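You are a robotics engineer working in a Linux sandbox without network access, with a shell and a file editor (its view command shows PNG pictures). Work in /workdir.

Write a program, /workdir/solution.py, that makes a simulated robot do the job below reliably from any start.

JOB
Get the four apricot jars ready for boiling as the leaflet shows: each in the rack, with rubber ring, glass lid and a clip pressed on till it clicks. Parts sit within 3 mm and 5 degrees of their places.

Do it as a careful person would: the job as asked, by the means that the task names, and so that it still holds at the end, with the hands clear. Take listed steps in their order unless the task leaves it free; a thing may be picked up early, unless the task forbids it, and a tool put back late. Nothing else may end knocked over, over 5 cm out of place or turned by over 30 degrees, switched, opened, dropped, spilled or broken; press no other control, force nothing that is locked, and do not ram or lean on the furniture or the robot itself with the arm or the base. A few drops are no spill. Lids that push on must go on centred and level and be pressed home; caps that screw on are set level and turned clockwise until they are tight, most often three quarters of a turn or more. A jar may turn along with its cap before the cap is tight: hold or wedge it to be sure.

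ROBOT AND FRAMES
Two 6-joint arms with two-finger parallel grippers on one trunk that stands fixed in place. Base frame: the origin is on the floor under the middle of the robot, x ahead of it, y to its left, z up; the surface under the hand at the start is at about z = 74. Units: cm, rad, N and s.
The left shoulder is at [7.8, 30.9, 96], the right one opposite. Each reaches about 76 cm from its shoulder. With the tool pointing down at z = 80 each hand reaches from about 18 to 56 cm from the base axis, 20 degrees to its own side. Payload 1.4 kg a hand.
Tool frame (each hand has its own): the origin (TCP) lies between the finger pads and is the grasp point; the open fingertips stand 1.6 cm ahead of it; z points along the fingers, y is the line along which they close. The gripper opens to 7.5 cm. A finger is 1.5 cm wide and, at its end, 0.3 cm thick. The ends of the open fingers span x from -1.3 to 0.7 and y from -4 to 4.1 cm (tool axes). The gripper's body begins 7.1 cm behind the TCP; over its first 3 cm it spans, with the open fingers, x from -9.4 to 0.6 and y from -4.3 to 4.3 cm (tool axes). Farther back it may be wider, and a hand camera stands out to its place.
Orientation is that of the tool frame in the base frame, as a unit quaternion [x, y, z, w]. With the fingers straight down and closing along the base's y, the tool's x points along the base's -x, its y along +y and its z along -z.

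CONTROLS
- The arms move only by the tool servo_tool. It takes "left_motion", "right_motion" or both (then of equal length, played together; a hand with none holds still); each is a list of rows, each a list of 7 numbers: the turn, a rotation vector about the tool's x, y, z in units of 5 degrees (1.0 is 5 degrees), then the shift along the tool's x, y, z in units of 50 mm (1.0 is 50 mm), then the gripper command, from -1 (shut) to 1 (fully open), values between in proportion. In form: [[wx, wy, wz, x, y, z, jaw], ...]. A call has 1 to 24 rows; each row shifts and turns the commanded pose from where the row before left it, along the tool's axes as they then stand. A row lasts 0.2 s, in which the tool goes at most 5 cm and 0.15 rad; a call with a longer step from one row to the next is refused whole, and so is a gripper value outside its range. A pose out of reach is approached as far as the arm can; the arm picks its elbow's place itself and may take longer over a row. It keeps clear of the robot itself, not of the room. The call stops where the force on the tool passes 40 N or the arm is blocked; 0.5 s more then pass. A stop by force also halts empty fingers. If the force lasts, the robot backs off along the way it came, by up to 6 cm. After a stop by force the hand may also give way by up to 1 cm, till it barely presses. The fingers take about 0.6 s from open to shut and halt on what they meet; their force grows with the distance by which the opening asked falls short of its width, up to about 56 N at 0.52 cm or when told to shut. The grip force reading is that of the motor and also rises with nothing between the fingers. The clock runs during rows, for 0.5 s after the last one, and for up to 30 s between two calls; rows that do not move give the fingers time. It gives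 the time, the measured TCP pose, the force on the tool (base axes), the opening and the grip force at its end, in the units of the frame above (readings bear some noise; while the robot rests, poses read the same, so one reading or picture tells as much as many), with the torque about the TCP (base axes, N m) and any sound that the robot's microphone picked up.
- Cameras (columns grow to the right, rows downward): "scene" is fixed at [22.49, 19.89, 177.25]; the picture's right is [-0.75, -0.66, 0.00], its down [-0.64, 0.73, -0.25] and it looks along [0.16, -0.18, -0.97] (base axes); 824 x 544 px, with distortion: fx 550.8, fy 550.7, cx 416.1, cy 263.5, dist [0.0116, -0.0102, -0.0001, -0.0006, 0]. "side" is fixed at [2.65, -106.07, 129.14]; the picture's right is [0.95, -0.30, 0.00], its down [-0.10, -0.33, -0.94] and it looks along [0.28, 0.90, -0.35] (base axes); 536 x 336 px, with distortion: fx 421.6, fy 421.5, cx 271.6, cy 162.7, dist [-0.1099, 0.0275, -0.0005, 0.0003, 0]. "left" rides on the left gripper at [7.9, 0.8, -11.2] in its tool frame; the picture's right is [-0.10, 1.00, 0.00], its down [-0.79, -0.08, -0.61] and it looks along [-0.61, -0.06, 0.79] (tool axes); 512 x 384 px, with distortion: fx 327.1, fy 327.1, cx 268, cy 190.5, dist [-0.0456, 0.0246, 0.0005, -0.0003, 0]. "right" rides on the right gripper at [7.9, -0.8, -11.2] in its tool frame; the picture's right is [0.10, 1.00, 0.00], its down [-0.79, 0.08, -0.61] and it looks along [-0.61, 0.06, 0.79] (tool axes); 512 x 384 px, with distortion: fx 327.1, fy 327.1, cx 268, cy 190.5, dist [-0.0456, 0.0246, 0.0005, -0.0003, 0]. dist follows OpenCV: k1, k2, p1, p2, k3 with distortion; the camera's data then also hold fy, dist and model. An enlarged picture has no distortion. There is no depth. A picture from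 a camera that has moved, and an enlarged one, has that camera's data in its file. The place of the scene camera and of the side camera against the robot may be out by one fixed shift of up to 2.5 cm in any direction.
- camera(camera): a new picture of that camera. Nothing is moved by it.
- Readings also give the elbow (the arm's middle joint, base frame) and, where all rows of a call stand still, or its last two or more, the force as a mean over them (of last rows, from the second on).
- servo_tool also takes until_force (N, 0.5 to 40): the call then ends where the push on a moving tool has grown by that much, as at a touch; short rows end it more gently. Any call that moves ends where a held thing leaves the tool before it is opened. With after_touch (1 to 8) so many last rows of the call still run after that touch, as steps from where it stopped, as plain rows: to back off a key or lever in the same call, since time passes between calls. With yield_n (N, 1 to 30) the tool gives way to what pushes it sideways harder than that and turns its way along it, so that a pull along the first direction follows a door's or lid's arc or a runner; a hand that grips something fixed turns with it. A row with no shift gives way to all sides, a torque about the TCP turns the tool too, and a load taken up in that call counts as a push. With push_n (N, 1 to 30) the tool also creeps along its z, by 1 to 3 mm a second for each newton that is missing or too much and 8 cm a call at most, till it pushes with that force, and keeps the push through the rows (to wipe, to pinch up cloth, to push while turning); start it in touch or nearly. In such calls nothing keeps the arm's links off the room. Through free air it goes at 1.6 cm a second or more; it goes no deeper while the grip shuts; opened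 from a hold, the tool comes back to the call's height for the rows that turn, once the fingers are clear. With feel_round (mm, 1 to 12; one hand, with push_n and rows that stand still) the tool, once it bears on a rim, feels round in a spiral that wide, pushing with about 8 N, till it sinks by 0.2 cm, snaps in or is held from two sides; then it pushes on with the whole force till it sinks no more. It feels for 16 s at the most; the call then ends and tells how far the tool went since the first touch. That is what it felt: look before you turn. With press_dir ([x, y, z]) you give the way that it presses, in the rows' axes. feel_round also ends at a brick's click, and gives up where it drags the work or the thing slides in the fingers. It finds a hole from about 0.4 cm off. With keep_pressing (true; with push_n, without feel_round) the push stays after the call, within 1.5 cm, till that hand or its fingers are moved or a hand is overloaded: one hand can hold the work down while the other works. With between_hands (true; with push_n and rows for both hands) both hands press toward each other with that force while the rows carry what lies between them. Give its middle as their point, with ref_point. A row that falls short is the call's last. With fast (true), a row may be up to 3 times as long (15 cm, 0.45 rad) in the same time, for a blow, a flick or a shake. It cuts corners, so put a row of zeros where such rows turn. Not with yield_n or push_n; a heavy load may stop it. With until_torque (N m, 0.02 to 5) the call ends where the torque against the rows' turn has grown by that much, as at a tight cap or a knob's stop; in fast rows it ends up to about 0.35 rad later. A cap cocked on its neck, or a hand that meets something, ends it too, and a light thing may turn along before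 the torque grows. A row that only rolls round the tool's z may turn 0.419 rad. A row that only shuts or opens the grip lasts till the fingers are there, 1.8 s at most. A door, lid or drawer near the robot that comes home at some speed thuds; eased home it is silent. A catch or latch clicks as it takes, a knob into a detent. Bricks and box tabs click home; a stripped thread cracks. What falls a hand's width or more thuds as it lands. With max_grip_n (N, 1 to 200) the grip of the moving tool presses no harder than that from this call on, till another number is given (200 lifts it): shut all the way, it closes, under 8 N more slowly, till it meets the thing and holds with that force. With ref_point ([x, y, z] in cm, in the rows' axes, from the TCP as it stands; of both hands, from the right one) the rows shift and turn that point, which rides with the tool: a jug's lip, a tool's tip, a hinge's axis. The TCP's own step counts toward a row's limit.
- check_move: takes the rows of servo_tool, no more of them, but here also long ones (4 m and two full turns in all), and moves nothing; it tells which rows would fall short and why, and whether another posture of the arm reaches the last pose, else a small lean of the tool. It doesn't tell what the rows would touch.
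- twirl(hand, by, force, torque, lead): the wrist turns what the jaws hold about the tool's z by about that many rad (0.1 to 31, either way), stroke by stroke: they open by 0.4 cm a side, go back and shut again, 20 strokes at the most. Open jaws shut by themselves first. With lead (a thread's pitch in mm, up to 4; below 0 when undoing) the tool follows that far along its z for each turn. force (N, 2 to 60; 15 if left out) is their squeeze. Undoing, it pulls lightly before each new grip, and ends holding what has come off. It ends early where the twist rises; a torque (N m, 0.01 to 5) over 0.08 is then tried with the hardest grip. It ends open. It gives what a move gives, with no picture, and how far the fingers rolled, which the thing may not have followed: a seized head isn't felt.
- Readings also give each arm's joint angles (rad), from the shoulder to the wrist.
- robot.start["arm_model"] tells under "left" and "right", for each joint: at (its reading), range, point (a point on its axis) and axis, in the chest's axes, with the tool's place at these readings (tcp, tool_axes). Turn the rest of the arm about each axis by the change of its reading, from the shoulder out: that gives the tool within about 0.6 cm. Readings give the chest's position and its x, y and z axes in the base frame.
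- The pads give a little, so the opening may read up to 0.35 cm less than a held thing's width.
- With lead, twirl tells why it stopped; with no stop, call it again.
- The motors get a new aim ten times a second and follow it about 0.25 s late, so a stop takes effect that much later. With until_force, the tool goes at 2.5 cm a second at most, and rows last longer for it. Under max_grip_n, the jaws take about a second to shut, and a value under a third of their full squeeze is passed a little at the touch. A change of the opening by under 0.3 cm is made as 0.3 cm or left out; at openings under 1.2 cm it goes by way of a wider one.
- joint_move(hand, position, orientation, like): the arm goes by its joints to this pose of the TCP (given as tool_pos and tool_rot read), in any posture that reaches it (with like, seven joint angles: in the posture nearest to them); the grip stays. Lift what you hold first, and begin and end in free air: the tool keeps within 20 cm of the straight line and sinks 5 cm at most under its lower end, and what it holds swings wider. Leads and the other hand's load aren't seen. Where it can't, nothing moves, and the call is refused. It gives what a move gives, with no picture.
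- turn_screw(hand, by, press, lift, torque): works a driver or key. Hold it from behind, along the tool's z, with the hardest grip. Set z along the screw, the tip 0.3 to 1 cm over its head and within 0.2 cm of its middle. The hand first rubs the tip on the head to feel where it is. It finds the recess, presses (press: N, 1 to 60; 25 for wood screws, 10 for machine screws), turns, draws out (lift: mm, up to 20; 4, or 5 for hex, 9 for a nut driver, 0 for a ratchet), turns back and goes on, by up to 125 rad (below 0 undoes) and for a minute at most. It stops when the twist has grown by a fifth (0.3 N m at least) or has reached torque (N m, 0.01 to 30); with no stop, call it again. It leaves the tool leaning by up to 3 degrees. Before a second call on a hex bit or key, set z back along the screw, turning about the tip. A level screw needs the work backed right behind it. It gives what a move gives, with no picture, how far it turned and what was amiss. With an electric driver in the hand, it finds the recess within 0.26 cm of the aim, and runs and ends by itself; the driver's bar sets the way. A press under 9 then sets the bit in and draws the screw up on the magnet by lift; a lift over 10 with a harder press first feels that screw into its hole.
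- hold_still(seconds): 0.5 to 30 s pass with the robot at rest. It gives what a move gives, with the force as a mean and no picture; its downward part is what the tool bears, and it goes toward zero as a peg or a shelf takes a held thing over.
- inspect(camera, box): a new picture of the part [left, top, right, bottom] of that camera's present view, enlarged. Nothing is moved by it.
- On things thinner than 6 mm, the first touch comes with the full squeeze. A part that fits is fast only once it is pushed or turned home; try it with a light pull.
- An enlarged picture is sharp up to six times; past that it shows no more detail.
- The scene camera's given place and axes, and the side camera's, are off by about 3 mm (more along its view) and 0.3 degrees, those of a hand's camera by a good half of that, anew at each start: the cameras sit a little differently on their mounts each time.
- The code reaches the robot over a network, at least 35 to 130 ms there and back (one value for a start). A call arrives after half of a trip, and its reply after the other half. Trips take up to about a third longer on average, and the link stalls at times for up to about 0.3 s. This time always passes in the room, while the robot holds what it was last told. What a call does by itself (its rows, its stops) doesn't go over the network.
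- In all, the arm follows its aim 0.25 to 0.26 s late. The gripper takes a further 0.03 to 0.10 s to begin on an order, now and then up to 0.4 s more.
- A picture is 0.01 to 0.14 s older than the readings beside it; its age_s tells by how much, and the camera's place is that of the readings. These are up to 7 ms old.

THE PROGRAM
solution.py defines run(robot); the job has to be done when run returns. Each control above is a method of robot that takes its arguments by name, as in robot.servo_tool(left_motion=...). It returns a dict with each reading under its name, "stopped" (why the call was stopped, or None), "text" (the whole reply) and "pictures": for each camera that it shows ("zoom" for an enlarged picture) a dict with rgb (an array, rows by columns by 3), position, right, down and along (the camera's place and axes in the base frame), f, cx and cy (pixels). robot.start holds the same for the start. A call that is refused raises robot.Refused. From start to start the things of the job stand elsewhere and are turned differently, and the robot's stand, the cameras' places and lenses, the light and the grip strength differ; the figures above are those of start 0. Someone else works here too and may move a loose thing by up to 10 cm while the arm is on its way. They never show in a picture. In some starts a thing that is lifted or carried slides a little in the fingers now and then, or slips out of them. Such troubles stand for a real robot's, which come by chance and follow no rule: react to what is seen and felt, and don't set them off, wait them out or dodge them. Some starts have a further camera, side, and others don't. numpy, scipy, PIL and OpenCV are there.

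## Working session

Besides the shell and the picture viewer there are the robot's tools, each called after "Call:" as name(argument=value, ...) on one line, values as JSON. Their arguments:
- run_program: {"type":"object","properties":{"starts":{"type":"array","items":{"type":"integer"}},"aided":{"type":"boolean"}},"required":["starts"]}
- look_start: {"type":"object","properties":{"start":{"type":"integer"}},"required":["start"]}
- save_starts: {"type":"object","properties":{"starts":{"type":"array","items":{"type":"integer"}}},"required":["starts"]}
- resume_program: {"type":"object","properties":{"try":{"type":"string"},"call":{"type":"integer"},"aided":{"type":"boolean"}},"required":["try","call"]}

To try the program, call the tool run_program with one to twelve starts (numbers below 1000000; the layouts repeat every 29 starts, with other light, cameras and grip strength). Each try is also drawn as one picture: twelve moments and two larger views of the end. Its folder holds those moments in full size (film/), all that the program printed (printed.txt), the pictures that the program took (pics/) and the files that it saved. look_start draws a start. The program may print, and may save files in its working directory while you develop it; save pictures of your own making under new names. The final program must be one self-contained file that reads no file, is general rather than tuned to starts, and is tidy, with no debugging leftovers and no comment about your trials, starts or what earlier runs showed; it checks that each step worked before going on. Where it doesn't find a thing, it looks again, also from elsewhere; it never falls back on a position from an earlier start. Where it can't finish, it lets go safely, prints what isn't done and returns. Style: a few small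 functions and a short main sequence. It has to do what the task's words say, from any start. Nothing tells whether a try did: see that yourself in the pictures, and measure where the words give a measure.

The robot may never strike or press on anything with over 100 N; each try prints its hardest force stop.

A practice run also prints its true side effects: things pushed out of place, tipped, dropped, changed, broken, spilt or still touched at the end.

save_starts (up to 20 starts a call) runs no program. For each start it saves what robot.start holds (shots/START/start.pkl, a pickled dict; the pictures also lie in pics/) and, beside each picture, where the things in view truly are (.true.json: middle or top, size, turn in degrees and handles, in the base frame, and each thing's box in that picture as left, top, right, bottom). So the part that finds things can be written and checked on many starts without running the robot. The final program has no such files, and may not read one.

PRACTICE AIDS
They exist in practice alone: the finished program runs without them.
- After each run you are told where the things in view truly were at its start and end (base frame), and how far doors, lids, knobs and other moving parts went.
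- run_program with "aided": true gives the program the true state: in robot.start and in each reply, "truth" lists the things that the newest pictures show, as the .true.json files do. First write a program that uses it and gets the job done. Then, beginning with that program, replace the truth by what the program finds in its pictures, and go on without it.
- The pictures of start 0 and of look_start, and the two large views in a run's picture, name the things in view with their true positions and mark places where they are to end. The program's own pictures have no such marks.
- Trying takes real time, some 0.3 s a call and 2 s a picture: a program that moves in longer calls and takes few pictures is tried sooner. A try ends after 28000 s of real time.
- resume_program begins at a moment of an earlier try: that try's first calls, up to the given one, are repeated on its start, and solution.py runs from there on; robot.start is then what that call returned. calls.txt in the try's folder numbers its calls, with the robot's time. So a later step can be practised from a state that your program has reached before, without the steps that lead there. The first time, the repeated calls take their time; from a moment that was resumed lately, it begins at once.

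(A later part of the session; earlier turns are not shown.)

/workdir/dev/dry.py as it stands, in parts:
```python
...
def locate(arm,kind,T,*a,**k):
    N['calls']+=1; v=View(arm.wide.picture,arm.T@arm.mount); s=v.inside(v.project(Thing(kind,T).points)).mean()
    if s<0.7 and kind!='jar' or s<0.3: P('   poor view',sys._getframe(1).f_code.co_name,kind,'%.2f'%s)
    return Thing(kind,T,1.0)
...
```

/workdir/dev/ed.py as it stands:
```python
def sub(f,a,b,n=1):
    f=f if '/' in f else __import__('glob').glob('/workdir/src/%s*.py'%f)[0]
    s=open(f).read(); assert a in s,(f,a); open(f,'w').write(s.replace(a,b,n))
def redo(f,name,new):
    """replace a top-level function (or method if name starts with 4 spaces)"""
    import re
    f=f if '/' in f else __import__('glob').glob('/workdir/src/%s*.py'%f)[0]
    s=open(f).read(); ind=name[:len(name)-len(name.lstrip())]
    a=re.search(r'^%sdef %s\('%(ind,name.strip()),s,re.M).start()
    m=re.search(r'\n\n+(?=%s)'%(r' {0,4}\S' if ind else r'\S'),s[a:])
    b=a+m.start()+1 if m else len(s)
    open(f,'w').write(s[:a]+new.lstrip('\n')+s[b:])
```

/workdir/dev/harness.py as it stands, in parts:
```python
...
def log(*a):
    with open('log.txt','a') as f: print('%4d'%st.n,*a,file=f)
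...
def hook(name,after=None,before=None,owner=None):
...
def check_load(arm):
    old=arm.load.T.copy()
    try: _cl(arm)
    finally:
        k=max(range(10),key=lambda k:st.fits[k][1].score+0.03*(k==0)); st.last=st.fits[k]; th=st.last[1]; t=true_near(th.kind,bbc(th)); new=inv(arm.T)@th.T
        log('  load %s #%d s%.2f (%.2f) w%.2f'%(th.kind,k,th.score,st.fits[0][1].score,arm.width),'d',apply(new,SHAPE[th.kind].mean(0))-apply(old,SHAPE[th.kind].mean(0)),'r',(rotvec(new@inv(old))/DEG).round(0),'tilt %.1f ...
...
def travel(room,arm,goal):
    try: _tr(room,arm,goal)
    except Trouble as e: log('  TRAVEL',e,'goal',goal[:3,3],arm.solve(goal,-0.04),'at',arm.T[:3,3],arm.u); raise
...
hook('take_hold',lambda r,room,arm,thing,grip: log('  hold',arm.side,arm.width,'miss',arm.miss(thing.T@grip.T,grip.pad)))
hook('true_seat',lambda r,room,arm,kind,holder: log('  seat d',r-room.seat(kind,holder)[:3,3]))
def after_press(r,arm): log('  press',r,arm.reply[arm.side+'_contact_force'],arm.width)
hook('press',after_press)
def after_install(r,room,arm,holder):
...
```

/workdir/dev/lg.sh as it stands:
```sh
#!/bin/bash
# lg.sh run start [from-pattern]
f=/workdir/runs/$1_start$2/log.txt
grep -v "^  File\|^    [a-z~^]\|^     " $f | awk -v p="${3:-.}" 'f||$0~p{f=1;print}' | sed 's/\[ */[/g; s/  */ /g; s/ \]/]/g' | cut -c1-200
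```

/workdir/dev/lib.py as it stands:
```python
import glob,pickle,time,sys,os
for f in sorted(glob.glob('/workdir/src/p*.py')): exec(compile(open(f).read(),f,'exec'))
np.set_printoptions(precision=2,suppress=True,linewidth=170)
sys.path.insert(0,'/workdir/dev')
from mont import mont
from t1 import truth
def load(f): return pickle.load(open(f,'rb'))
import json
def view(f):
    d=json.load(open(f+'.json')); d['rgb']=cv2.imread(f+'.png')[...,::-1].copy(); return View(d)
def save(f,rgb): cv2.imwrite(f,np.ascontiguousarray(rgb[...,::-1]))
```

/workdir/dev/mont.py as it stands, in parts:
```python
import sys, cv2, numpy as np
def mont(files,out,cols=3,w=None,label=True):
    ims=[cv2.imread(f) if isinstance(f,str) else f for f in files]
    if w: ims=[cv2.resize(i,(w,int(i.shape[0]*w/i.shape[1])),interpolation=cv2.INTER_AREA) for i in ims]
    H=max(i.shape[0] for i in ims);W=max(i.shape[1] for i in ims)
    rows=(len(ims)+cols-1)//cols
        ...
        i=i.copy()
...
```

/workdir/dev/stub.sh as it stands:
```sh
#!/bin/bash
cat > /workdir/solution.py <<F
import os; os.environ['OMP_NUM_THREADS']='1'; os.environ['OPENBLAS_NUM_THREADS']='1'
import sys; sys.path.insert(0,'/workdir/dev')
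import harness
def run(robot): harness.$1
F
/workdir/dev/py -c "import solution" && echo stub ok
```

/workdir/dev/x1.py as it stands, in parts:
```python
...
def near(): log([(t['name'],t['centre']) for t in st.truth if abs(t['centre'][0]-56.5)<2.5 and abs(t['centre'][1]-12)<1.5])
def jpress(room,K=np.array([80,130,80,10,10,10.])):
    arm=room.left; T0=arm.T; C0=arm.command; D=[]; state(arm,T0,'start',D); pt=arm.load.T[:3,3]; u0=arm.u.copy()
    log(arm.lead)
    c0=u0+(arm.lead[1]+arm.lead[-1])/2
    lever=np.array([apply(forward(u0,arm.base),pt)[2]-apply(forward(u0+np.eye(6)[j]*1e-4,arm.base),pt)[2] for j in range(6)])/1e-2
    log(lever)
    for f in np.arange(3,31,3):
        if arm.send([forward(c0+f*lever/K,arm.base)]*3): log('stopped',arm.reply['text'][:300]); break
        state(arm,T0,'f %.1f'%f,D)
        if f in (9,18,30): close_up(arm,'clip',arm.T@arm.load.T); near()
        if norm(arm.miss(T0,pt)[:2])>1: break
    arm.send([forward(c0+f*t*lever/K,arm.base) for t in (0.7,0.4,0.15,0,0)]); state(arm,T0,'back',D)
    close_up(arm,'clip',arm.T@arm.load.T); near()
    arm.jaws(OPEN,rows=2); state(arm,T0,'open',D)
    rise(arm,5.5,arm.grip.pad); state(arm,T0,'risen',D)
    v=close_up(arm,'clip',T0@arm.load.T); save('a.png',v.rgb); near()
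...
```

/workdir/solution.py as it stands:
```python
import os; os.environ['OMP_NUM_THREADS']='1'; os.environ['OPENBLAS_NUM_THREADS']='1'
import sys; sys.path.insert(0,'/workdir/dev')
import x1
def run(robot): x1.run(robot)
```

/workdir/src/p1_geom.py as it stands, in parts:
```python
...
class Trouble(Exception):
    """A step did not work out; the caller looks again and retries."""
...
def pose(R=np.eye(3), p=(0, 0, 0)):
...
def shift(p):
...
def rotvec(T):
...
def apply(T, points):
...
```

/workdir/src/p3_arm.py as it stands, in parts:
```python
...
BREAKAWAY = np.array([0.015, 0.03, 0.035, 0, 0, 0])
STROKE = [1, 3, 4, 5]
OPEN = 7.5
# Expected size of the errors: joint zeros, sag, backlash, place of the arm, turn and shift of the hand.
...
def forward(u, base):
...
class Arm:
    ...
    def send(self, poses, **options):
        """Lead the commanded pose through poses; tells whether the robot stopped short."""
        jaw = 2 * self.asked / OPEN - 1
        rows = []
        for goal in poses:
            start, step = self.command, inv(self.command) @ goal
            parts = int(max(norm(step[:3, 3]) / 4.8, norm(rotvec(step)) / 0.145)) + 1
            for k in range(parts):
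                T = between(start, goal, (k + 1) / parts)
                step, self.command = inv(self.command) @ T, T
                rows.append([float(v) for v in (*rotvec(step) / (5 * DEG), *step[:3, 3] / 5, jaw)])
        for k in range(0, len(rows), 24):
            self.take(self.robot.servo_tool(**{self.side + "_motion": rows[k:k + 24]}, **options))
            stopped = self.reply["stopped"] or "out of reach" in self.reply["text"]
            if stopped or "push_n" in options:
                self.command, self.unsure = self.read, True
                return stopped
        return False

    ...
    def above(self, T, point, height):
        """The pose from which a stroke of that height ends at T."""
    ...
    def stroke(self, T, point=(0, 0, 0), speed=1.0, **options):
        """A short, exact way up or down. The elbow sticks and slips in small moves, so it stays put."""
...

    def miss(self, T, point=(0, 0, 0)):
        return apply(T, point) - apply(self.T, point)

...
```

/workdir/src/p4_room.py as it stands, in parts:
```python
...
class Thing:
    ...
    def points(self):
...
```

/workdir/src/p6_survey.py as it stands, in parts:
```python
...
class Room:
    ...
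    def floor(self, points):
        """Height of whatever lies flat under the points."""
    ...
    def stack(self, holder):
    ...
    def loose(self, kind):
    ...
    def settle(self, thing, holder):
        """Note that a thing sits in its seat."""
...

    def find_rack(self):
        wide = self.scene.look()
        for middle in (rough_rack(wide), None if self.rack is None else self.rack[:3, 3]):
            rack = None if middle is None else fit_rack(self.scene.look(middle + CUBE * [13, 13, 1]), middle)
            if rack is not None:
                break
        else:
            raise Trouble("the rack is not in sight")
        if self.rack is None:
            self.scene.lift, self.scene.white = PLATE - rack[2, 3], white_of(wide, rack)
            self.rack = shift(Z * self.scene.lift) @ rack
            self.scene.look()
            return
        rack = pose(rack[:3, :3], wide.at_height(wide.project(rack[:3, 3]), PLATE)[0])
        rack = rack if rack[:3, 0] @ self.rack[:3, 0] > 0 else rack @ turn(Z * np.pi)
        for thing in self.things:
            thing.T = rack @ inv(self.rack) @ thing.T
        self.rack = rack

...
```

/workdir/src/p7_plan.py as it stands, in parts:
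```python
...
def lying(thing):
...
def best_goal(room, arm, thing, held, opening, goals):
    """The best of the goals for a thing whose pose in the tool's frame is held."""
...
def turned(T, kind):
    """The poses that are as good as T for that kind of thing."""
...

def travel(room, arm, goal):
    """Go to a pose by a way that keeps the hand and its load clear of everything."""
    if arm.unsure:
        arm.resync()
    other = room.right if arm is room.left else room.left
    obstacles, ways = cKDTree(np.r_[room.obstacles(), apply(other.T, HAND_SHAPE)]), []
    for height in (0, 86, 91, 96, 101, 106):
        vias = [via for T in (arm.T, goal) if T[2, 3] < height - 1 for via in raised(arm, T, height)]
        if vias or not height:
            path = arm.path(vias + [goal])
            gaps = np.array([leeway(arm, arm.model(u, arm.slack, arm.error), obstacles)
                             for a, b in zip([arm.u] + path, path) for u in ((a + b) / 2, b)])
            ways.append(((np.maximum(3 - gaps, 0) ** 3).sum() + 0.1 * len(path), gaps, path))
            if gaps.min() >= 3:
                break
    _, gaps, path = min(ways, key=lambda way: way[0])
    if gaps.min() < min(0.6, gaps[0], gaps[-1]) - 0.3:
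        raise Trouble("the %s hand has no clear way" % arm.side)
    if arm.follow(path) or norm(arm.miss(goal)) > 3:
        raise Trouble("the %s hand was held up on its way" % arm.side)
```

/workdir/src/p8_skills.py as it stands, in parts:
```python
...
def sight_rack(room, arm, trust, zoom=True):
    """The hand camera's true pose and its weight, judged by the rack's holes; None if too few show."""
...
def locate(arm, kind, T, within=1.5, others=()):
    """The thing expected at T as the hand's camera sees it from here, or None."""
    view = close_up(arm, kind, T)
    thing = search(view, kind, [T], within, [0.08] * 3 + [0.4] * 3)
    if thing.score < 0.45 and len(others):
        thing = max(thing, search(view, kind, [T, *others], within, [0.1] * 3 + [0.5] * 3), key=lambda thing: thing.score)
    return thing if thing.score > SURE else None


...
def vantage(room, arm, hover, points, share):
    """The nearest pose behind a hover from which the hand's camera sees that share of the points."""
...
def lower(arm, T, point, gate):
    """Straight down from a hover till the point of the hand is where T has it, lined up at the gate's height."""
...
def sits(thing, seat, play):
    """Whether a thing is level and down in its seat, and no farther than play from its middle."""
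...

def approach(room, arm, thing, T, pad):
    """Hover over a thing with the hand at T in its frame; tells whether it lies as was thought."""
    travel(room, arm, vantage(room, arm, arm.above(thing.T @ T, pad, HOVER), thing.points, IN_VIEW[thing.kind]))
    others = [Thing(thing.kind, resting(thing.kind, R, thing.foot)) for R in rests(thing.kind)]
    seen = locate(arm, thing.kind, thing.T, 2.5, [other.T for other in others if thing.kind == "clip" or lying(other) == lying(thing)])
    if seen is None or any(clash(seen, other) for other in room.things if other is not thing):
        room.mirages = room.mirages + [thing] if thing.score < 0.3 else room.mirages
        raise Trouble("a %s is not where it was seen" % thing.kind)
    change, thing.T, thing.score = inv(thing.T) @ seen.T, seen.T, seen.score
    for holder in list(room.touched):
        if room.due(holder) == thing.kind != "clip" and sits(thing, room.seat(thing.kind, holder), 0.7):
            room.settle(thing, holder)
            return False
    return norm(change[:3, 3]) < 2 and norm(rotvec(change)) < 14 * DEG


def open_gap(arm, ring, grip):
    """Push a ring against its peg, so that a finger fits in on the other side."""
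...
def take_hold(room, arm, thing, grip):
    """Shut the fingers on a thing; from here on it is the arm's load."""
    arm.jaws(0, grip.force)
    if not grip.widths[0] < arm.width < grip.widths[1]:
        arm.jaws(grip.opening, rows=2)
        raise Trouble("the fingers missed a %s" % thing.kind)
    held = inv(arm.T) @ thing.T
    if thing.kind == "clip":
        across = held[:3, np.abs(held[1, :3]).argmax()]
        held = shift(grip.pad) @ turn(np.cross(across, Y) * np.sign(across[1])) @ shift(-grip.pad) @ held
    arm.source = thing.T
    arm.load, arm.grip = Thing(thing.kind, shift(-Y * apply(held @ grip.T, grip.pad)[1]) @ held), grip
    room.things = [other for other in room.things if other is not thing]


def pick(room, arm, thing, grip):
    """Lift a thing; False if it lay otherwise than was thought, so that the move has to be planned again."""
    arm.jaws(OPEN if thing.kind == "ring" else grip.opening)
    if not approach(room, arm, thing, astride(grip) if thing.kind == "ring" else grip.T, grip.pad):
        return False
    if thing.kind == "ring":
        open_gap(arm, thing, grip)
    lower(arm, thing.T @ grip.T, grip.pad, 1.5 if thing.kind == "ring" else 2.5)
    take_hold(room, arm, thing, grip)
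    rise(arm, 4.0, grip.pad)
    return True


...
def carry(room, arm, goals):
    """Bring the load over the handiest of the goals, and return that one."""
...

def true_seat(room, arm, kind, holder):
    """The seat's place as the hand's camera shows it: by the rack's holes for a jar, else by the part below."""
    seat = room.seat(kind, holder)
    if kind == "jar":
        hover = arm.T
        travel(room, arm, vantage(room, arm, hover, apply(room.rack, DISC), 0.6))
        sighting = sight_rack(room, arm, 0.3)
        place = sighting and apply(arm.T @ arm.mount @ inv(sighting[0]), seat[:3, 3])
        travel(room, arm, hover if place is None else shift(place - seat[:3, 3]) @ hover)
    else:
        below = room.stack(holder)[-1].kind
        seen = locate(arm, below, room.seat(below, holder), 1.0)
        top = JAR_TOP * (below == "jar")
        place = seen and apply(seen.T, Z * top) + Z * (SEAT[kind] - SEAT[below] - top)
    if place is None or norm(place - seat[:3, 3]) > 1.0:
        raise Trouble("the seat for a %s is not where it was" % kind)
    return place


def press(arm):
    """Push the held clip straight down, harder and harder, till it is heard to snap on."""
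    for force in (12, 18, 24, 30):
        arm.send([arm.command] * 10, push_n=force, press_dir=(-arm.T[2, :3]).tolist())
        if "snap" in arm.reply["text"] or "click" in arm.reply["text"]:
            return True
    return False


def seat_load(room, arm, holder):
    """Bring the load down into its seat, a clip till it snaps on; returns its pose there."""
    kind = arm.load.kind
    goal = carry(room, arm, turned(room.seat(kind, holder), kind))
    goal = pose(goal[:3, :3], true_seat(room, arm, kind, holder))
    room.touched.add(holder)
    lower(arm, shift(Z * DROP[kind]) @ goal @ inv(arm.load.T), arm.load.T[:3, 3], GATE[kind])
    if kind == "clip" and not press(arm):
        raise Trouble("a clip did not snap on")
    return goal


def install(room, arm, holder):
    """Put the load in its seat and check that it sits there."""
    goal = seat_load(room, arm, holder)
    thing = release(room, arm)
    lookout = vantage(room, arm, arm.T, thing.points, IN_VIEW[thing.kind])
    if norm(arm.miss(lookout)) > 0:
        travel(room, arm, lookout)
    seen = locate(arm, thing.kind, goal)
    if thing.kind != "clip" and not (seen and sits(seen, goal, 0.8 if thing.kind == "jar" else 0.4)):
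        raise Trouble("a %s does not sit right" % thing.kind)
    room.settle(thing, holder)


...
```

```bash
cd /workdir && cat > tmp/k.py <<'E'
from lib import *
A=[];B=[]
for run in ('034_start7','035_start7','036_start7','037_start7'):
    D=pickle.load(open('runs/%s/K.pkl'%run,'rb'))
    if run>'036': D=D[:-3]
    for c,u,F,base in D:
        T=forward(u,base); J=np.array([np.r_[(forward(u+np.eye(6)[j]*1e-5,base)[:3,3]-T[:3,3])/100,rotvec(forward(u+np.eye(6)[j]*1e-5,base)@inv(T))]/1e-5 for j in range(6)]).T
        A.append(c-u); B.append(-J.T@F)
        if run>'036': print((1000*(c-u)).round(0),(-J.T@F).round(2),(1000*(u-D[0][1])).round(0))
A=np.array(A);B=np.array(B)
M=np.c_[A[:,1:4],np.ones(len(A))]
K=np.linalg.lstsq(M,B[:,1:4],rcond=None)[0]; print(K.T.round(1)); print((M@K-B[:,1:4]).std(0))
E
dev/py tmp/k.py; grep -n "" runs/037_start7/calls.txt | tail -8 | cut -c1-300
```

```text
[  8.   5.  -7. -29. -31. -13.] [ 0.85 -0.01 -0.42 -0.39 -0.3   0.01] [0. 0. 0. 0. 0. 0.]
[  8.  13.   8. -48. -27. -14.] [ 0.24  0.48  0.22 -0.03 -0.1  -0.04] [-0.  2. -0. -7. -4.  1.]
[  7.  13.  32. -68. -29. -15.] [ 0.26  3.23  2.34  0.73 -0.01 -0.03] [ -1.   3.   5. -15.  -3.   1.]
[  8.  26.  33. -74. -28. -15.] [ 0.64  4.42  2.62  0.49 -0.13 -0.03] [ -1.  -3.  19. -32.  -4.   1.]
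[  9.  35.  24. -35.  -9. -14.] [ 0.43  1.93  1.15  0.27 -0.02  0.03] [ -1.  -4.  42. -95. -22.   1.]
[  4.  30.  46.  -5.   4. -17.] [ 0.27  4.22  2.89  0.87  0.13 -0.11] [  -6.  -29.  106. -178.  -40.   -5.]
[  3.  39.  46.   7.   8. -14.] [-0.1   5.2   3.7   1.26  0.12 -0.06] [  -6.  -37.  134. -219.  -44.   -7.]
[  2.  49.  44.  27.  19. -12.] [0.48 5.53 3.58 1.12 0.01 0.07] [  -7.  -43.  159. -266.  -57.  -12.]
[  1.  52.  52.  42.  30. -15.] [ 0.    6.22  4.27  1.45  0.22 -0.03] [ -10.  -49.  188. -315.  -70.  -12.]
[  1.  62.  56.  46.  35. -14.] [-0.02  6.96  4.41  1.35  0.42 -0.12] [ -11.  -54.  209. -348.  -76.  -14.]
[  2.  73.  54.  52.  44. -15.] [ 0.23  6.99  4.03  1.16  0.31 -0.09] [ -12.  -56.  225. -378.  -85.  -14.]
[ -1.  82.  54.  66.  46. -17.] [-0.2   6.64  3.88  1.16  0.38 -0.1 ] [ -12.  -56.  242. -416.  -88.  -14.]
[ -3.  84.  59.  90.  58. -19.] [-1.01  5.15  3.92  1.52  0.45 -0.08] [ -13.  -55.  264. -471. -102.  -14.]
[  8.   5.  -7. -29. -31. -13.] [ 0.85 -0.01 -0.42 -0.39 -0.3   0.01] [0. 0. 0. 0. 0. 0.]
[ 3. 15.  6. 16. -9. -2.] [ 0.12  0.18 -0.08 -0.14 -0.   -0.03] [-1.  1.  1.  4.  3.  4.]
[ 3. 26. 16. 46. -7. -1.] [ 0.56  2.21  2.11  1.02 -0.11  0.1 ] [-1.  2.  3.  0.  3.  4.]
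[ 4. 37. 28. 68. -4.  0.] [ 0.74  2.3   1.68  0.59 -0.11  0.02] [-2.  4.  3.  4.  2.  3.]
[ 4. 48. 40. 92. -3.  1.] [0.1  4.25 3.4  1.37 0.14 0.05] [-2.  4.  4.  7.  3.  3.]
[  5.  57.  54. 112.  -1.   1.] [0.26 5.78 4.48 1.7  0.06 0.05] [-3.  7.  1. 12.  3.  3.]
[  5.  69.  63. 140.   1.   3.] [0.1  6.57 5.33 2.09 0.08 0.06] [-3.  7.  5. 11.  4.  3.]
[  6.  80.  73. 170.   3.   3.] [ 0.96  6.3   4.81  1.79 -0.09 -0.01] [-3.  9.  7.  7.  4.  2.]
[  6.  92.  77. 197.   4.   3.] [0.21 8.3  6.66 2.62 0.2  0.  ] [-4.  8. 15.  6.  4.  4.]
[  7. 105.  85. 228.   7.   4.] [ 0.57  8.8   7.08  2.79  0.12 -0.04] [-5.  7. 21.  2.  4.  3.]
[[35.6 78.7 -6.9 -0.1]
 [ 1.4 71.9  2.3  0. ]
 [-9.2 30.8  4.7 -0. ]]
[0.63 0.41 0.19]
538:538 727.7 s servo_tool
539:539 728.8 s servo_tool
540:540 730.5 s servo_tool
541:541 732.7 s servo_tool
542:542 732.7 s inspect
543:543 733.7 s servo_tool
544:544 735.3 s servo_tool
545:545 735.3 s inspect
```

```bash
cd /workdir && sed -i 's/K=np.array(\[80,130,80,10,10,10.\])/K=np.array([80,80,80,13,13,13.])/; s/np.arange(3,31,3)/np.arange(3,34,3)/' dev/x1.py && grep -n "def jpress" dev/x1.py && dev/py -c "import solution" && echo ok
```

```text
36:def jpress(room,K=np.array([80,80,80,13,13,13.])):
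ok
```

Call:
resume_program(try="034_start7", call=528, aided=true)

```text
start 7: the program ran to its end; ended at 735 s after 17 calls; force stops 0; side effects: none; picture: runs/038_start7/film.png
truly, at the start (base frame, cm): boiling rack middle [51.4, 17.1, 76.4], turned -90.0 degrees; apricot jar middle [33.8, 38.7, 79.0], turned -90.0 degrees; rubber ring middle [33.8, 48.5, 75.9], turned -90.0 degrees; glass lid middle [33.8, -0.5, 75.4], turned -90.0 degrees; apricot jar middle [41.6, 38.7, 79.0], turned -90.0 degrees; rubber ring middle [41.6, 48.5, 75.9], turned -90.0 degrees; glass lid middle [41.6, -0.5, 75.4], turned -90.0 degrees; apricot jar middle [49.4, 38.7, 79.0], turned -90.0 degrees; rubber ring middle [49.4, 48.5, 75.9], turned -90.0 degrees; glass lid middle [49.4, -0.5, 75.4], turned -90.0 degrees; apricot jar middle [62.7, 40.1, 78.7], turned -15.0 degrees; rubber ring middle [57.2, 48.5, 75.9], turned -90.0 degrees; glass lid middle [58.3, -4.4, 75.4], turned 5.0 degrees; spring clip middle [40.2, -27.8, 74.8], turned -8.0 degrees; spring clip middle [48.5, -9.1, 75.6], turned -2.0 degrees; spring clip middle [35.6, -20.3, 74.8], turned -70.0 degrees
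truly, at the end (base frame, cm): boiling rack middle [51.4, 17.1, 76.4], turned -90.0 degrees; apricot jar middle [46.3, 12.3, 79.1], turned -125.0 degrees; rubber ring middle [46.5, 22.0, 82.5], turned -107.0 degrees; glass lid middle [56.2, 22.2, 83.3], turned -80.0 degrees; apricot jar middle [56.5, 12.3, 79.1], turned -120.0 degrees; rubber ring middle [46.3, 12.2, 82.5], turned -124.0 degrees; glass lid middle [56.5, 12.3, 83.3], turned -91.0 degrees; apricot jar middle [56.3, 22.1, 79.1], turned -106.0 degrees; rubber ring middle [56.3, 22.1, 82.5], turned -106.0 degrees; glass lid middle [46.4, 22.1, 83.3], turned -137.0 degrees; apricot jar middle [46.4, 22.0, 79.1], turned -30.0 degrees; rubber ring middle [56.5, 12.3, 82.5], turned -132.0 degrees; glass lid middle [46.3, 12.3, 83.3], turned -12.0 degrees; spring clip middle [40.2, -27.8, 74.8], turned -8.0 degrees; spring clip middle [48.4, -9.1, 75.6], turned -2.0 degrees; spring clip middle [56.5, 12.3, 83.2], turned -93.0 degrees
```

```bash
cd /workdir && dev/lg.sh 038 7
```

```text
 528 start d [0. 0. 0.] [0. 0. -0.] F [-2.2 -0.8 0.4 -0.03 0.03 -0.05] c-u [8. 5. -7. -29. -31. -13.]
 528 {1: array([0.01, 0.03, 0.02, 0.02, 0.01, 0.02]), -1: array([-0. , -0.02, -0.03, -0.03, -0.03, -0.01])}
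 528 [0. 0.52 0.33 0.09 0.01 0.]
 529 f 3.0 d [-0.13 -0.02 -0.14] [0.1 0.4 -0.3] F [-0.9 0. 0.9 0.03 -0.01 0.] c-u [3. 22. 6. 11. -10. -3.]
 530 f 6.0 d [-0.16 -0.07 -0.29] [0.2 0.4 -0.3] F [-0.3 0.3 3.8 0.07 -0.03 0.01] c-u [5. 39. 16. 34. -5. -1.]
 531 f 9.0 d [-0.21 -0.05 -0.35] [0.2 0.6 -0.3] F [0.6 -1.1 5.8 0.08 -0.01 0.] c-u [4. 57. 31. 50. -5. -0.]
 532 [('apricot jar', [56.5, 12.3, 79.1]), ('glass lid', [56.5, 12.3, 83.3]), ('rubber ring', [56.5, 12.3, 82.5]), ('spring clip', [56.5, 12.3, 83.3])]
 533 f 12.0 d [-0.28 -0.05 -0.5] [0.2 0.7 -0.4] F [0. -1. 10.1 0.09 0.01 -0.02] c-u [5. 75. 39. 73. -5. -1.]
 534 SOUND heard: snap
 534 f 15.0 d [-0.33 -0.08 -0.65] [0.2 0.8 -0.4] F [1.3 -2.1 12.7 0.2 -0.07 0.02] c-u [5. 93. 49. 96. -3. 0.]
 535 f 18.0 d [-0.43 -0.04 -0.83] [0.6 1.1 -0.4] F [-0.6 0.4 14.7 0.22 -0.03 -0.05] c-u [7. 109. 61. 113. 3. 1.]
 536 [('apricot jar', [56.5, 12.3, 79.1]), ('glass lid', [56.5, 12.3, 83.3]), ('rubber ring', [56.5, 12.4, 82.6]), ('spring clip', [56.5, 12.3, 83.2])]
 537 f 21.0 d [-0.47 -0.05 -0.95] [0.6 1.2 -0.5] F [0.8 -1.2 18.1 0.31 0.04 -0.02] c-u [7. 127. 72. 135. 4. 0.]
 538 f 24.0 d [-0.67 -0.03 -1.19] [0.9 1.5 -0.4] F [-0.3 -1.2 21.3 0.16 0.07 0.] c-u [9. 145. 79. 154. 8. 3.]
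 539 f 27.0 d [-0.69 -0.04 -1.31] [0.9 1.6 -0.5] F [0.6 -2. 23.9 0.16 0.06 -0.02] c-u [9. 162. 92. 175. 9. 2.]
 540 STOP stopped in row 3 (left hand): the arm was blocked; the commanded pose is now the measured one
 540 stopped t: 730.5
left_tool_pos: [56.41, 11.94, 84.31]
left_tool_rot: [0.011, 0.964, -0.024, 0.265]
left_contact_force: [-0.3, -0.5, 6.9]
left_mean force: [0.01, -1.43, 25.7]
left_ft_torque: [0.16, 0.1, 0.01]
left_width: 6.56
left_grasp_force: 45.0
left_joint angles: [0.36, 0.803, 0.0, 1.293, 0.524, 1.702, 0
 541 back d [-0.1 -0.08 -0.3] [0.4 0.1 -0.3] F [-3. 0. 2.6 0.09 -0.01 0.05] c-u [6. -1. -9. -3. -3. -2.]
 542 [('apricot jar', [56.5, 12.3, 79.1]), ('glass lid', [56.5, 12.3, 83.3]), ('rubber ring', [56.5, 12.3, 82.5]), ('spring clip', [56.5, 12.3, 83.2])]
 543 open d [-0.11 -0.07 -0.32] [0.5 0.1 -0.2] F [-3.9 1.6 -0.3 -0.01 -0.06 0.02] c-u [7. -1. -9. -3. -1. -2.]
 544 risen d [-0.64 0.44 3.26] [0.7 -0.8 0.3] F [-0.5 -0.5 -0.7 0. 0.02 -0.06] c-u [6. -63. 1. -7. -19. -11.]
 545 [('apricot jar', [56.5, 12.3, 79.1]), ('glass lid', [56.5, 12.3, 83.3]), ('rubber ring', [56.5, 12.3, 82.5]), ('spring clip', [56.5, 12.3, 83.2])]
```

```bash
cd /workdir && cat > tmp/e.py <<'E'
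from ed import *
sub('p3',"STROKE = [1, 3, 4, 5]\n","STIFFNESS = np.array([80, 80, 80, 13, 13, 13])\nSTROKE = [1, 3, 4, 5]\n")
sub('p3','''    def miss(self, T, point=(0, 0, 0)):
''','''    def bear(self, start, point, forces):
        """Push straight down with a point of the hand, each soft joint led past its start by its share of the force."""
        heights = np.array([apply(forward(start + 1e-4 * nudge, self.base), point)[2] for nudge in np.eye(7, 6)])
        give = (heights[6] - heights[:6]) / 1e-2 / STIFFNESS
        return self.send([forward(start + (self.lead[1] + self.lead[-1]) / 2 + force * give, self.base) for force in forces])

    def miss(self, T, point=(0, 0, 0)):
''')
redo('p8','press','''
def press(arm):
    """Push the held clip straight down, harder and harder, till it is heard to snap on."""
    point = arm.load.T[:3, 3]
    arm.stroke(shift(-Z * 0.5) @ arm.T, point)
    start, touch = arm.u, arm.T
    for force in range(5, 33, 3):
        stopped = arm.bear(start, point, [force] * 3)
        snapped = "snap" in arm.reply["text"]
        if snapped or stopped or norm(arm.miss(touch, point)[:2]) > 0.5 + 0.025 * force:
            break
    arm.bear(start, point, force * (not stopped) * np.array([0.6, 0.3, 0.1, 0, 0]))
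    return snapped
''')
redo('p8','true_seat','''
def true_seat(room, arm, kind, holder):
    """The seat's place as the hand's camera shows it: by the rack's holes for a jar, else by the part below."""
    seat = room.seat(kind, holder)[:3, 3]
    if kind == "jar":
        travel(room, arm, vantage(room, arm, arm.T, apply(room.rack, DISC), 0.6))
        sighting = sight_rack(room, arm, 0.3)
        place = sighting and apply(arm.T @ arm.mount @ inv(sighting[0]), seat)
    else:
        below = room.stack(holder)[-1]
        seen, top = locate(arm, below.kind, below.T, 1.0), JAR_TOP * (below.kind == "jar")
        place = seen and apply(seen.T, Z * top) + Z * (SEAT[kind] - SEAT[below.kind] - top)
    if place is None or norm(place - seat) > 1.0:
        room.doubt(holder)
        raise Trouble("the seat for a %s is not where it was" % kind)
    return place
''')
redo('p8','seat_load','''
def seat_load(room, arm, holder):
    """Bring the load down into its seat, a clip till it snaps on; returns its pose there."""
    kind = arm.load.kind
    goal = carry(room, arm, turned(room.seat(kind, holder), kind))
    goal = pose(goal[:3, :3], true_seat(room, arm, kind, holder))
    T, point = shift(Z * DROP[kind]) @ goal @ inv(arm.load.T), arm.load.T[:3, 3]
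    if norm(arm.miss(T, point)[:2]) > 2:
        travel(room, arm, arm.above(T, point, HOVER))
    room.touched.add(holder)
    lower(arm, T, point, GATE[kind])
    if kind == "clip" and not press(arm):
        raise Trouble("a clip did not snap on")
    return goal
''')
sub('p6','''    def find_rack(self):
''','''    def doubt(self, holder):
        """Note that the top part in a holder may have come loose."""
        for thing in self.stack(holder)[-1:]:
            thing.holder = None
            self.touched.add(holder)

    def find_rack(self):
''')
sub('p8','''def approach(room, arm, thing, T, pad):''','''def found_seated(room, thing):
    """Note a thing as seated if it turns out to sit in a holder that was left in doubt."""
    for holder in list(room.touched):
        if room.due(holder) == thing.kind != "clip" and sits(thing, room.seat(thing.kind, holder), 0.7):
            room.settle(thing, holder)
    return thing.holder is not None


def grounded(room, arm, thing):
    """A thin thing's distance is hard to see: slide it along the line of sight till it about rests on the top."""
    gap, ray = (thing.points[:, 2] - room.floor(thing.points)).min(), thing.middle - (arm.T @ arm.mount)[:3, 3]
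    return shift(ray / ray[2] * (np.clip(gap, -0.2, 0.2) - gap) * (abs(gap) < 2)) @ thing.T


def approach(room, arm, thing, T, pad):''')
sub('p8','''    change, thing.T, thing.score = inv(thing.T) @ seen.T, seen.T, seen.score
    for holder in list(room.touched):
        if room.due(holder) == thing.kind != "clip" and sits(thing, room.seat(thing.kind, holder), 0.7):
            room.settle(thing, holder)
            return False
    return norm(change[:3, 3]) < 2 and norm(rotvec(change)) < 14 * DEG
''','''    if thing.kind == "clip":
        seen.T = grounded(room, arm, seen)
    change, thing.T, thing.score = inv(thing.T) @ seen.T, seen.T, seen.score
    return not found_seated(room, thing) and norm(change[:3, 3]) < 2 and norm(rotvec(change)) < 14 * DEG
''')
sub('p8','''        open_gap(arm, thing, grip)
''','''        open_gap(arm, thing, grip)
        if found_seated(room, thing):
            return False
''')
sub('p8','''    if thing.score < 0.45 and len(others):''','''    if len(others) and (thing.score < 0.45 or kind == "jar" and lying(thing)):''')
sub('p7','''def travel(room, arm, goal):
    """Go to a pose by a way that keeps the hand and its load clear of everything."""
''','''def travel(room, arm, goal):
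    """Go to a pose by a way that keeps the hand and its load clear of everything."""
    if norm(arm.T - goal) < 0.01:
        return
''')
sub('p8','''    lookout = vantage(room, arm, arm.T, thing.points, IN_VIEW[thing.kind])
    if norm(arm.miss(lookout)) > 0:
        travel(room, arm, lookout)
''','''    travel(room, arm, vantage(room, arm, arm.T, thing.points, IN_VIEW[thing.kind]))
''')
E
dev/py tmp/e.py && cat dev/dry.py | head -120; cat dev/dryall.sh
```

```text
# ideal-arm dry run of the whole job
import lib, builtins
from lib import *
G=lib.__dict__
out=[]
def P(*a): out.append(' '.join(str(x) for x in a))
def lean_of(T): return 'yaw %.0f lean %.0f'%(wrap(heading(T[:3,1])-np.pi/2)/DEG,np.arccos(-T[2,2])/DEG)
class Rob: pass
def make(i,seed=0):
    rng=np.random.default_rng(100*seed+i)
    rb=Rob(); rb.start=load(f'shots/{i}/start.pkl'); r=Room(rb); T=truth(i)
    f='/workdir/tmp/fix%d.pkl'%i
    rk=[t for t in T if 'rack' in t['name']][0]; r.rack=pose(rot(Z*rk['yaw']*DEG),(*rk['centre'][:2],PLATE))
    if not os.path.exists(f):
        w=View(rb.start['pictures']['scene']); jr=[t for t in json.load(open(f'shots/{i}/pics/000_scene.true.json'))['things'] if t['name'].split()[-1] in ('ring','lid')]
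        fit_=least_squares(lambda x:(View(w.picture,shift(x)@w.given).project(np.array([t['centre'] for t in jr]))-np.array([np.reshape(t['box'],(2,2)).mean(0) for t in jr])).ravel(),np.zeros(3))
        w.T=shift(fit_.x)@w.given; w.white=white_of(w,r.rack)
        pickle.dump((find_mats(w),find_leaflet(w,r.rack)),open(f,'wb'))
    r.mats,r.leaflet=load(f)
    fix={6:(65.5,2,-2),14:(63.7,-9,-5),23:(59.7,0,-2),24:(57.7,1,0)}.get(i)
    if fix: r.leaflet=apply(pose(rot(Z*fix[2]*DEG),(fix[0],r.rack[1,3]+fix[1],TABLE)),[(0.45*z,y,z) for z in np.arange(0,30,1.8) for y in np.arange(-22,23,1.8)])
    for t in T:
        k=t['name'].split()[-1]
        if k=='rack': continue
        R=rot(Z*t['yaw']*DEG)
        if k=='clip': R=rot(Z*np.pi*rng.integers(2))@R@rot(X*t['tilt']*DEG)
        elif t['tilt']>45: R=R@rot(X*t['tilt']*DEG*rng.choice([-1,1]))
        elif t['tilt']>3:
            c=np.array(t['centre']); m=min(r.mats,key=lambda m:norm(m[0][:3,3]-c)); q=(c-m[0][:3,3])@m[0][:3,:2]; ax=np.argmax(np.abs(q)-m[1]); o=m[0][:3,ax]*np.sign(q[ax]); R=rot(np.cross(Z,o)*t['tilt']*DEG)
        r.things.append(Thing(k,resting(k,R,np.r_[t['centre'][:2],t['foot_top_z'][0]]),1.0))
    while r.missing('clip'):
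        c=r.loose('clip')[0].middle+np.r_[rng.uniform(-5,25),rng.uniform(-10,10),0]; c[2]=r.floor(c)
        th=Thing('clip',resting('clip',rot(Z*rng.uniform(0,7))@rot(X*np.pi/2),c),1.0)
        if cKDTree(r.obstacles()).query(th.points)[0].min()>3 and c[0]<60 and c[1]>-38 and np.ptp(r.floor(th.points))==0: r.things.append(th)
    r.pegs=[t.points for t in r.loose('ring')]
    for a in (r.left,r.right): a.u=a.solve(PARK[a.side]); a.unsure=False
    return r
N=collections.Counter()
def follow(s,path,**k):
    N['rows']+=len(path); N['calls']+=1+len(path)//24
    if len(path): s.u=np.array(path[-1])
    return False
def jaws(s,w,force=200,rows=1): N['calls']+=1; s.asked=w; s.width=w if w else s.want
Arm.follow=follow; Arm.jaws=jaws; Arm.resync=lambda s: None; Arm.send=lambda s,*a,**k: False
_th=G['take_hold']
def take_hold(room,arm,thing,grip): arm.want=np.mean(grip.widths); _th(room,arm,thing,grip)
G['take_hold']=take_hold
def locate(arm,kind,T,*a,**k):
    N['calls']+=1; v=View(arm.wide.picture,arm.T@arm.mount); s=v.inside(v.project(Thing(kind,T).points)).mean()
    if s<0.7 and kind!='jar' or s<0.3: P('   poor view',sys._getframe(1).f_code.co_name,kind,'%.2f'%s)
    return Thing(kind,T,1.0)
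G['locate']=locate; G['check_load']=lambda arm: N.update(['calls']); G['press']=lambda *a: True
G['sight_rack']=lambda room,arm,*a,**k: (arm.T@arm.mount,None); Room.survey=lambda s: None
_pl=G['plan']
def plan(room,k,h):
    m=_pl(room,k,h); N['moves']+=1
    if V: P(k,h,m.arm.side,m.thing.middle.round(0),'t%.0f'%(m.thing.tilt/DEG),lean_of(m.thing.T@m.grip.T),'r%.1f'%m.rating,*(() if m.goal is None else ('to',m.goal[:3,3].round(0),lean_of(m.goal@m.grip.T))))
    return m
G['plan']=plan
_ph=G['plan_meeting']
def plan_meeting(room,g):
    T=_ph(room,g)
    if V: P('    HO',T[:3,3].round(0),lean_of(T),'take',lean_of(T@room.right.load.T@g.T),'%.2f'%np.arccos(-g.T[2,2]))
    return T
G['plan_meeting']=plan_meeting
V=os.environ.get('V')
def job(i,seed=0):
    N.clear(); r=make(i,seed); t0=time.time()
    while open_steps(r) and N['moves']<40:
        k,h=open_steps(r)[0]; n=len(open_steps(r))
        try: advance(r,k,h)
        except Trouble as e:
            import traceback; tb=[f.name for f in traceback.extract_tb(sys.exc_info()[2])][2:]
            P('  !',k,h,e,'/'.join(tb),[t.middle.round(0) for t in r.loose(k)] if 'taken' in str(e) else '')
            for o in (r.scene,r.left,r.right): o.robot=None
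            pickle.dump(r,open('/workdir/tmp/fail%d_%s.pkl'%(i,k),'wb'))
            th=r.left.load or r.right.load
            if th: r.things.append(th)
            else: th=r.loose(k)[0]
            r.settle(th,h)
            for a in (r.left,r.right): a.u=a.solve(PARK[a.side]); a.load=None
    builtins.print('--',i,dict(N),'%.0fs'%(time.time()-t0),*['\n'+o for o in out],flush=True); out.clear()
if __name__=='__main__':
    for i in [int(a) for a in sys.argv[1:]]: job(i,int(os.environ.get('SEED',0)))
#!/bin/bash
L=${@:-$(seq 0 28)}
echo $L | tr ' ' '\n' | xargs -P2 -n3 /workdir/dev/py dev/dry.py 2>&1 | sed 's/\[ */[/g; s/  */ /g; s/ \]/]/g; s/array//g' | cut -c1-220
```

```bash
cd /workdir && cat > tmp/e.py <<'E'
from ed import *
sub('p3','''            if stopped or "push_n" in options:''','''            if stopped:''')
redo('p8','carry','''
def hold_over(room, arm, goal):
    travel(room, arm, arm.above(goal @ inv(arm.load.T), arm.load.T[:3, 3], HOVER + (arm.load.kind == "clip")))
    check_load(arm)


def carry(room, arm, goals):
    """Bring the load over the handiest of the goals, and return that one."""
    rating, goal = best_goal(room, arm, arm.load, arm.load.T, arm.grip.opening, goals)
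    if rating == -np.inf:
        raise Trouble("the %s cannot be set down as it is held" % arm.load.kind)
    hold_over(room, arm, goal)
    return goal
''')
sub('p8','''    T, point = shift(Z * DROP[kind]) @ goal @ inv(arm.load.T), arm.load.T[:3, 3]
    if norm(arm.miss(T, point)[:2]) > 2:
        travel(room, arm, arm.above(T, point, HOVER))
    room.touched.add(holder)
    lower(arm, T, point, GATE[kind])
''','''    if norm((goal - arm.T @ arm.load.T)[:2, 3]) > 1.6:
        hold_over(room, arm, goal)
    room.touched.add(holder)
    lower(arm, shift(Z * DROP[kind]) @ goal @ inv(arm.load.T), arm.load.T[:3, 3], GATE[kind])
''')
sub('/workdir/dev/harness.py',"def after_press(r,arm): log('  press',r,arm.reply[arm.side+'_contact_force'],arm.width)\nhook('press',after_press)",
"""def after_bear(r,arm,start,point,forces): log('    bear %.0f'%forces[0],apply(forward(arm.u,arm.base),point)-apply(forward(start,arm.base),point),arm.reply[arm.side+'_contact_force'])
hook('bear',after_bear,owner=Arm)
hook('grounded',lambda r,room,arm,thing: log('  grounded',r[:3,3]-thing.T[:3,3]))""")
E
dev/py tmp/e.py && dev/dryall.sh 1 23 7 && dev/stub.sh 'run(robot,most=6)'
```

```text
-- 1 {'moves': 17, 'calls': 358, 'rows': 1588} 18s 
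 ! clip 0 the clip cannot be set down as it is held set_down/carry 
-- 23 {'moves': 17, 'calls': 354, 'rows': 1540} 20s 
 ! clip 2 the clip cannot be set down as it is held set_down/carry 
-- 7 {'moves': 16, 'calls': 369, 'rows': 1582} 16s
stub ok
```

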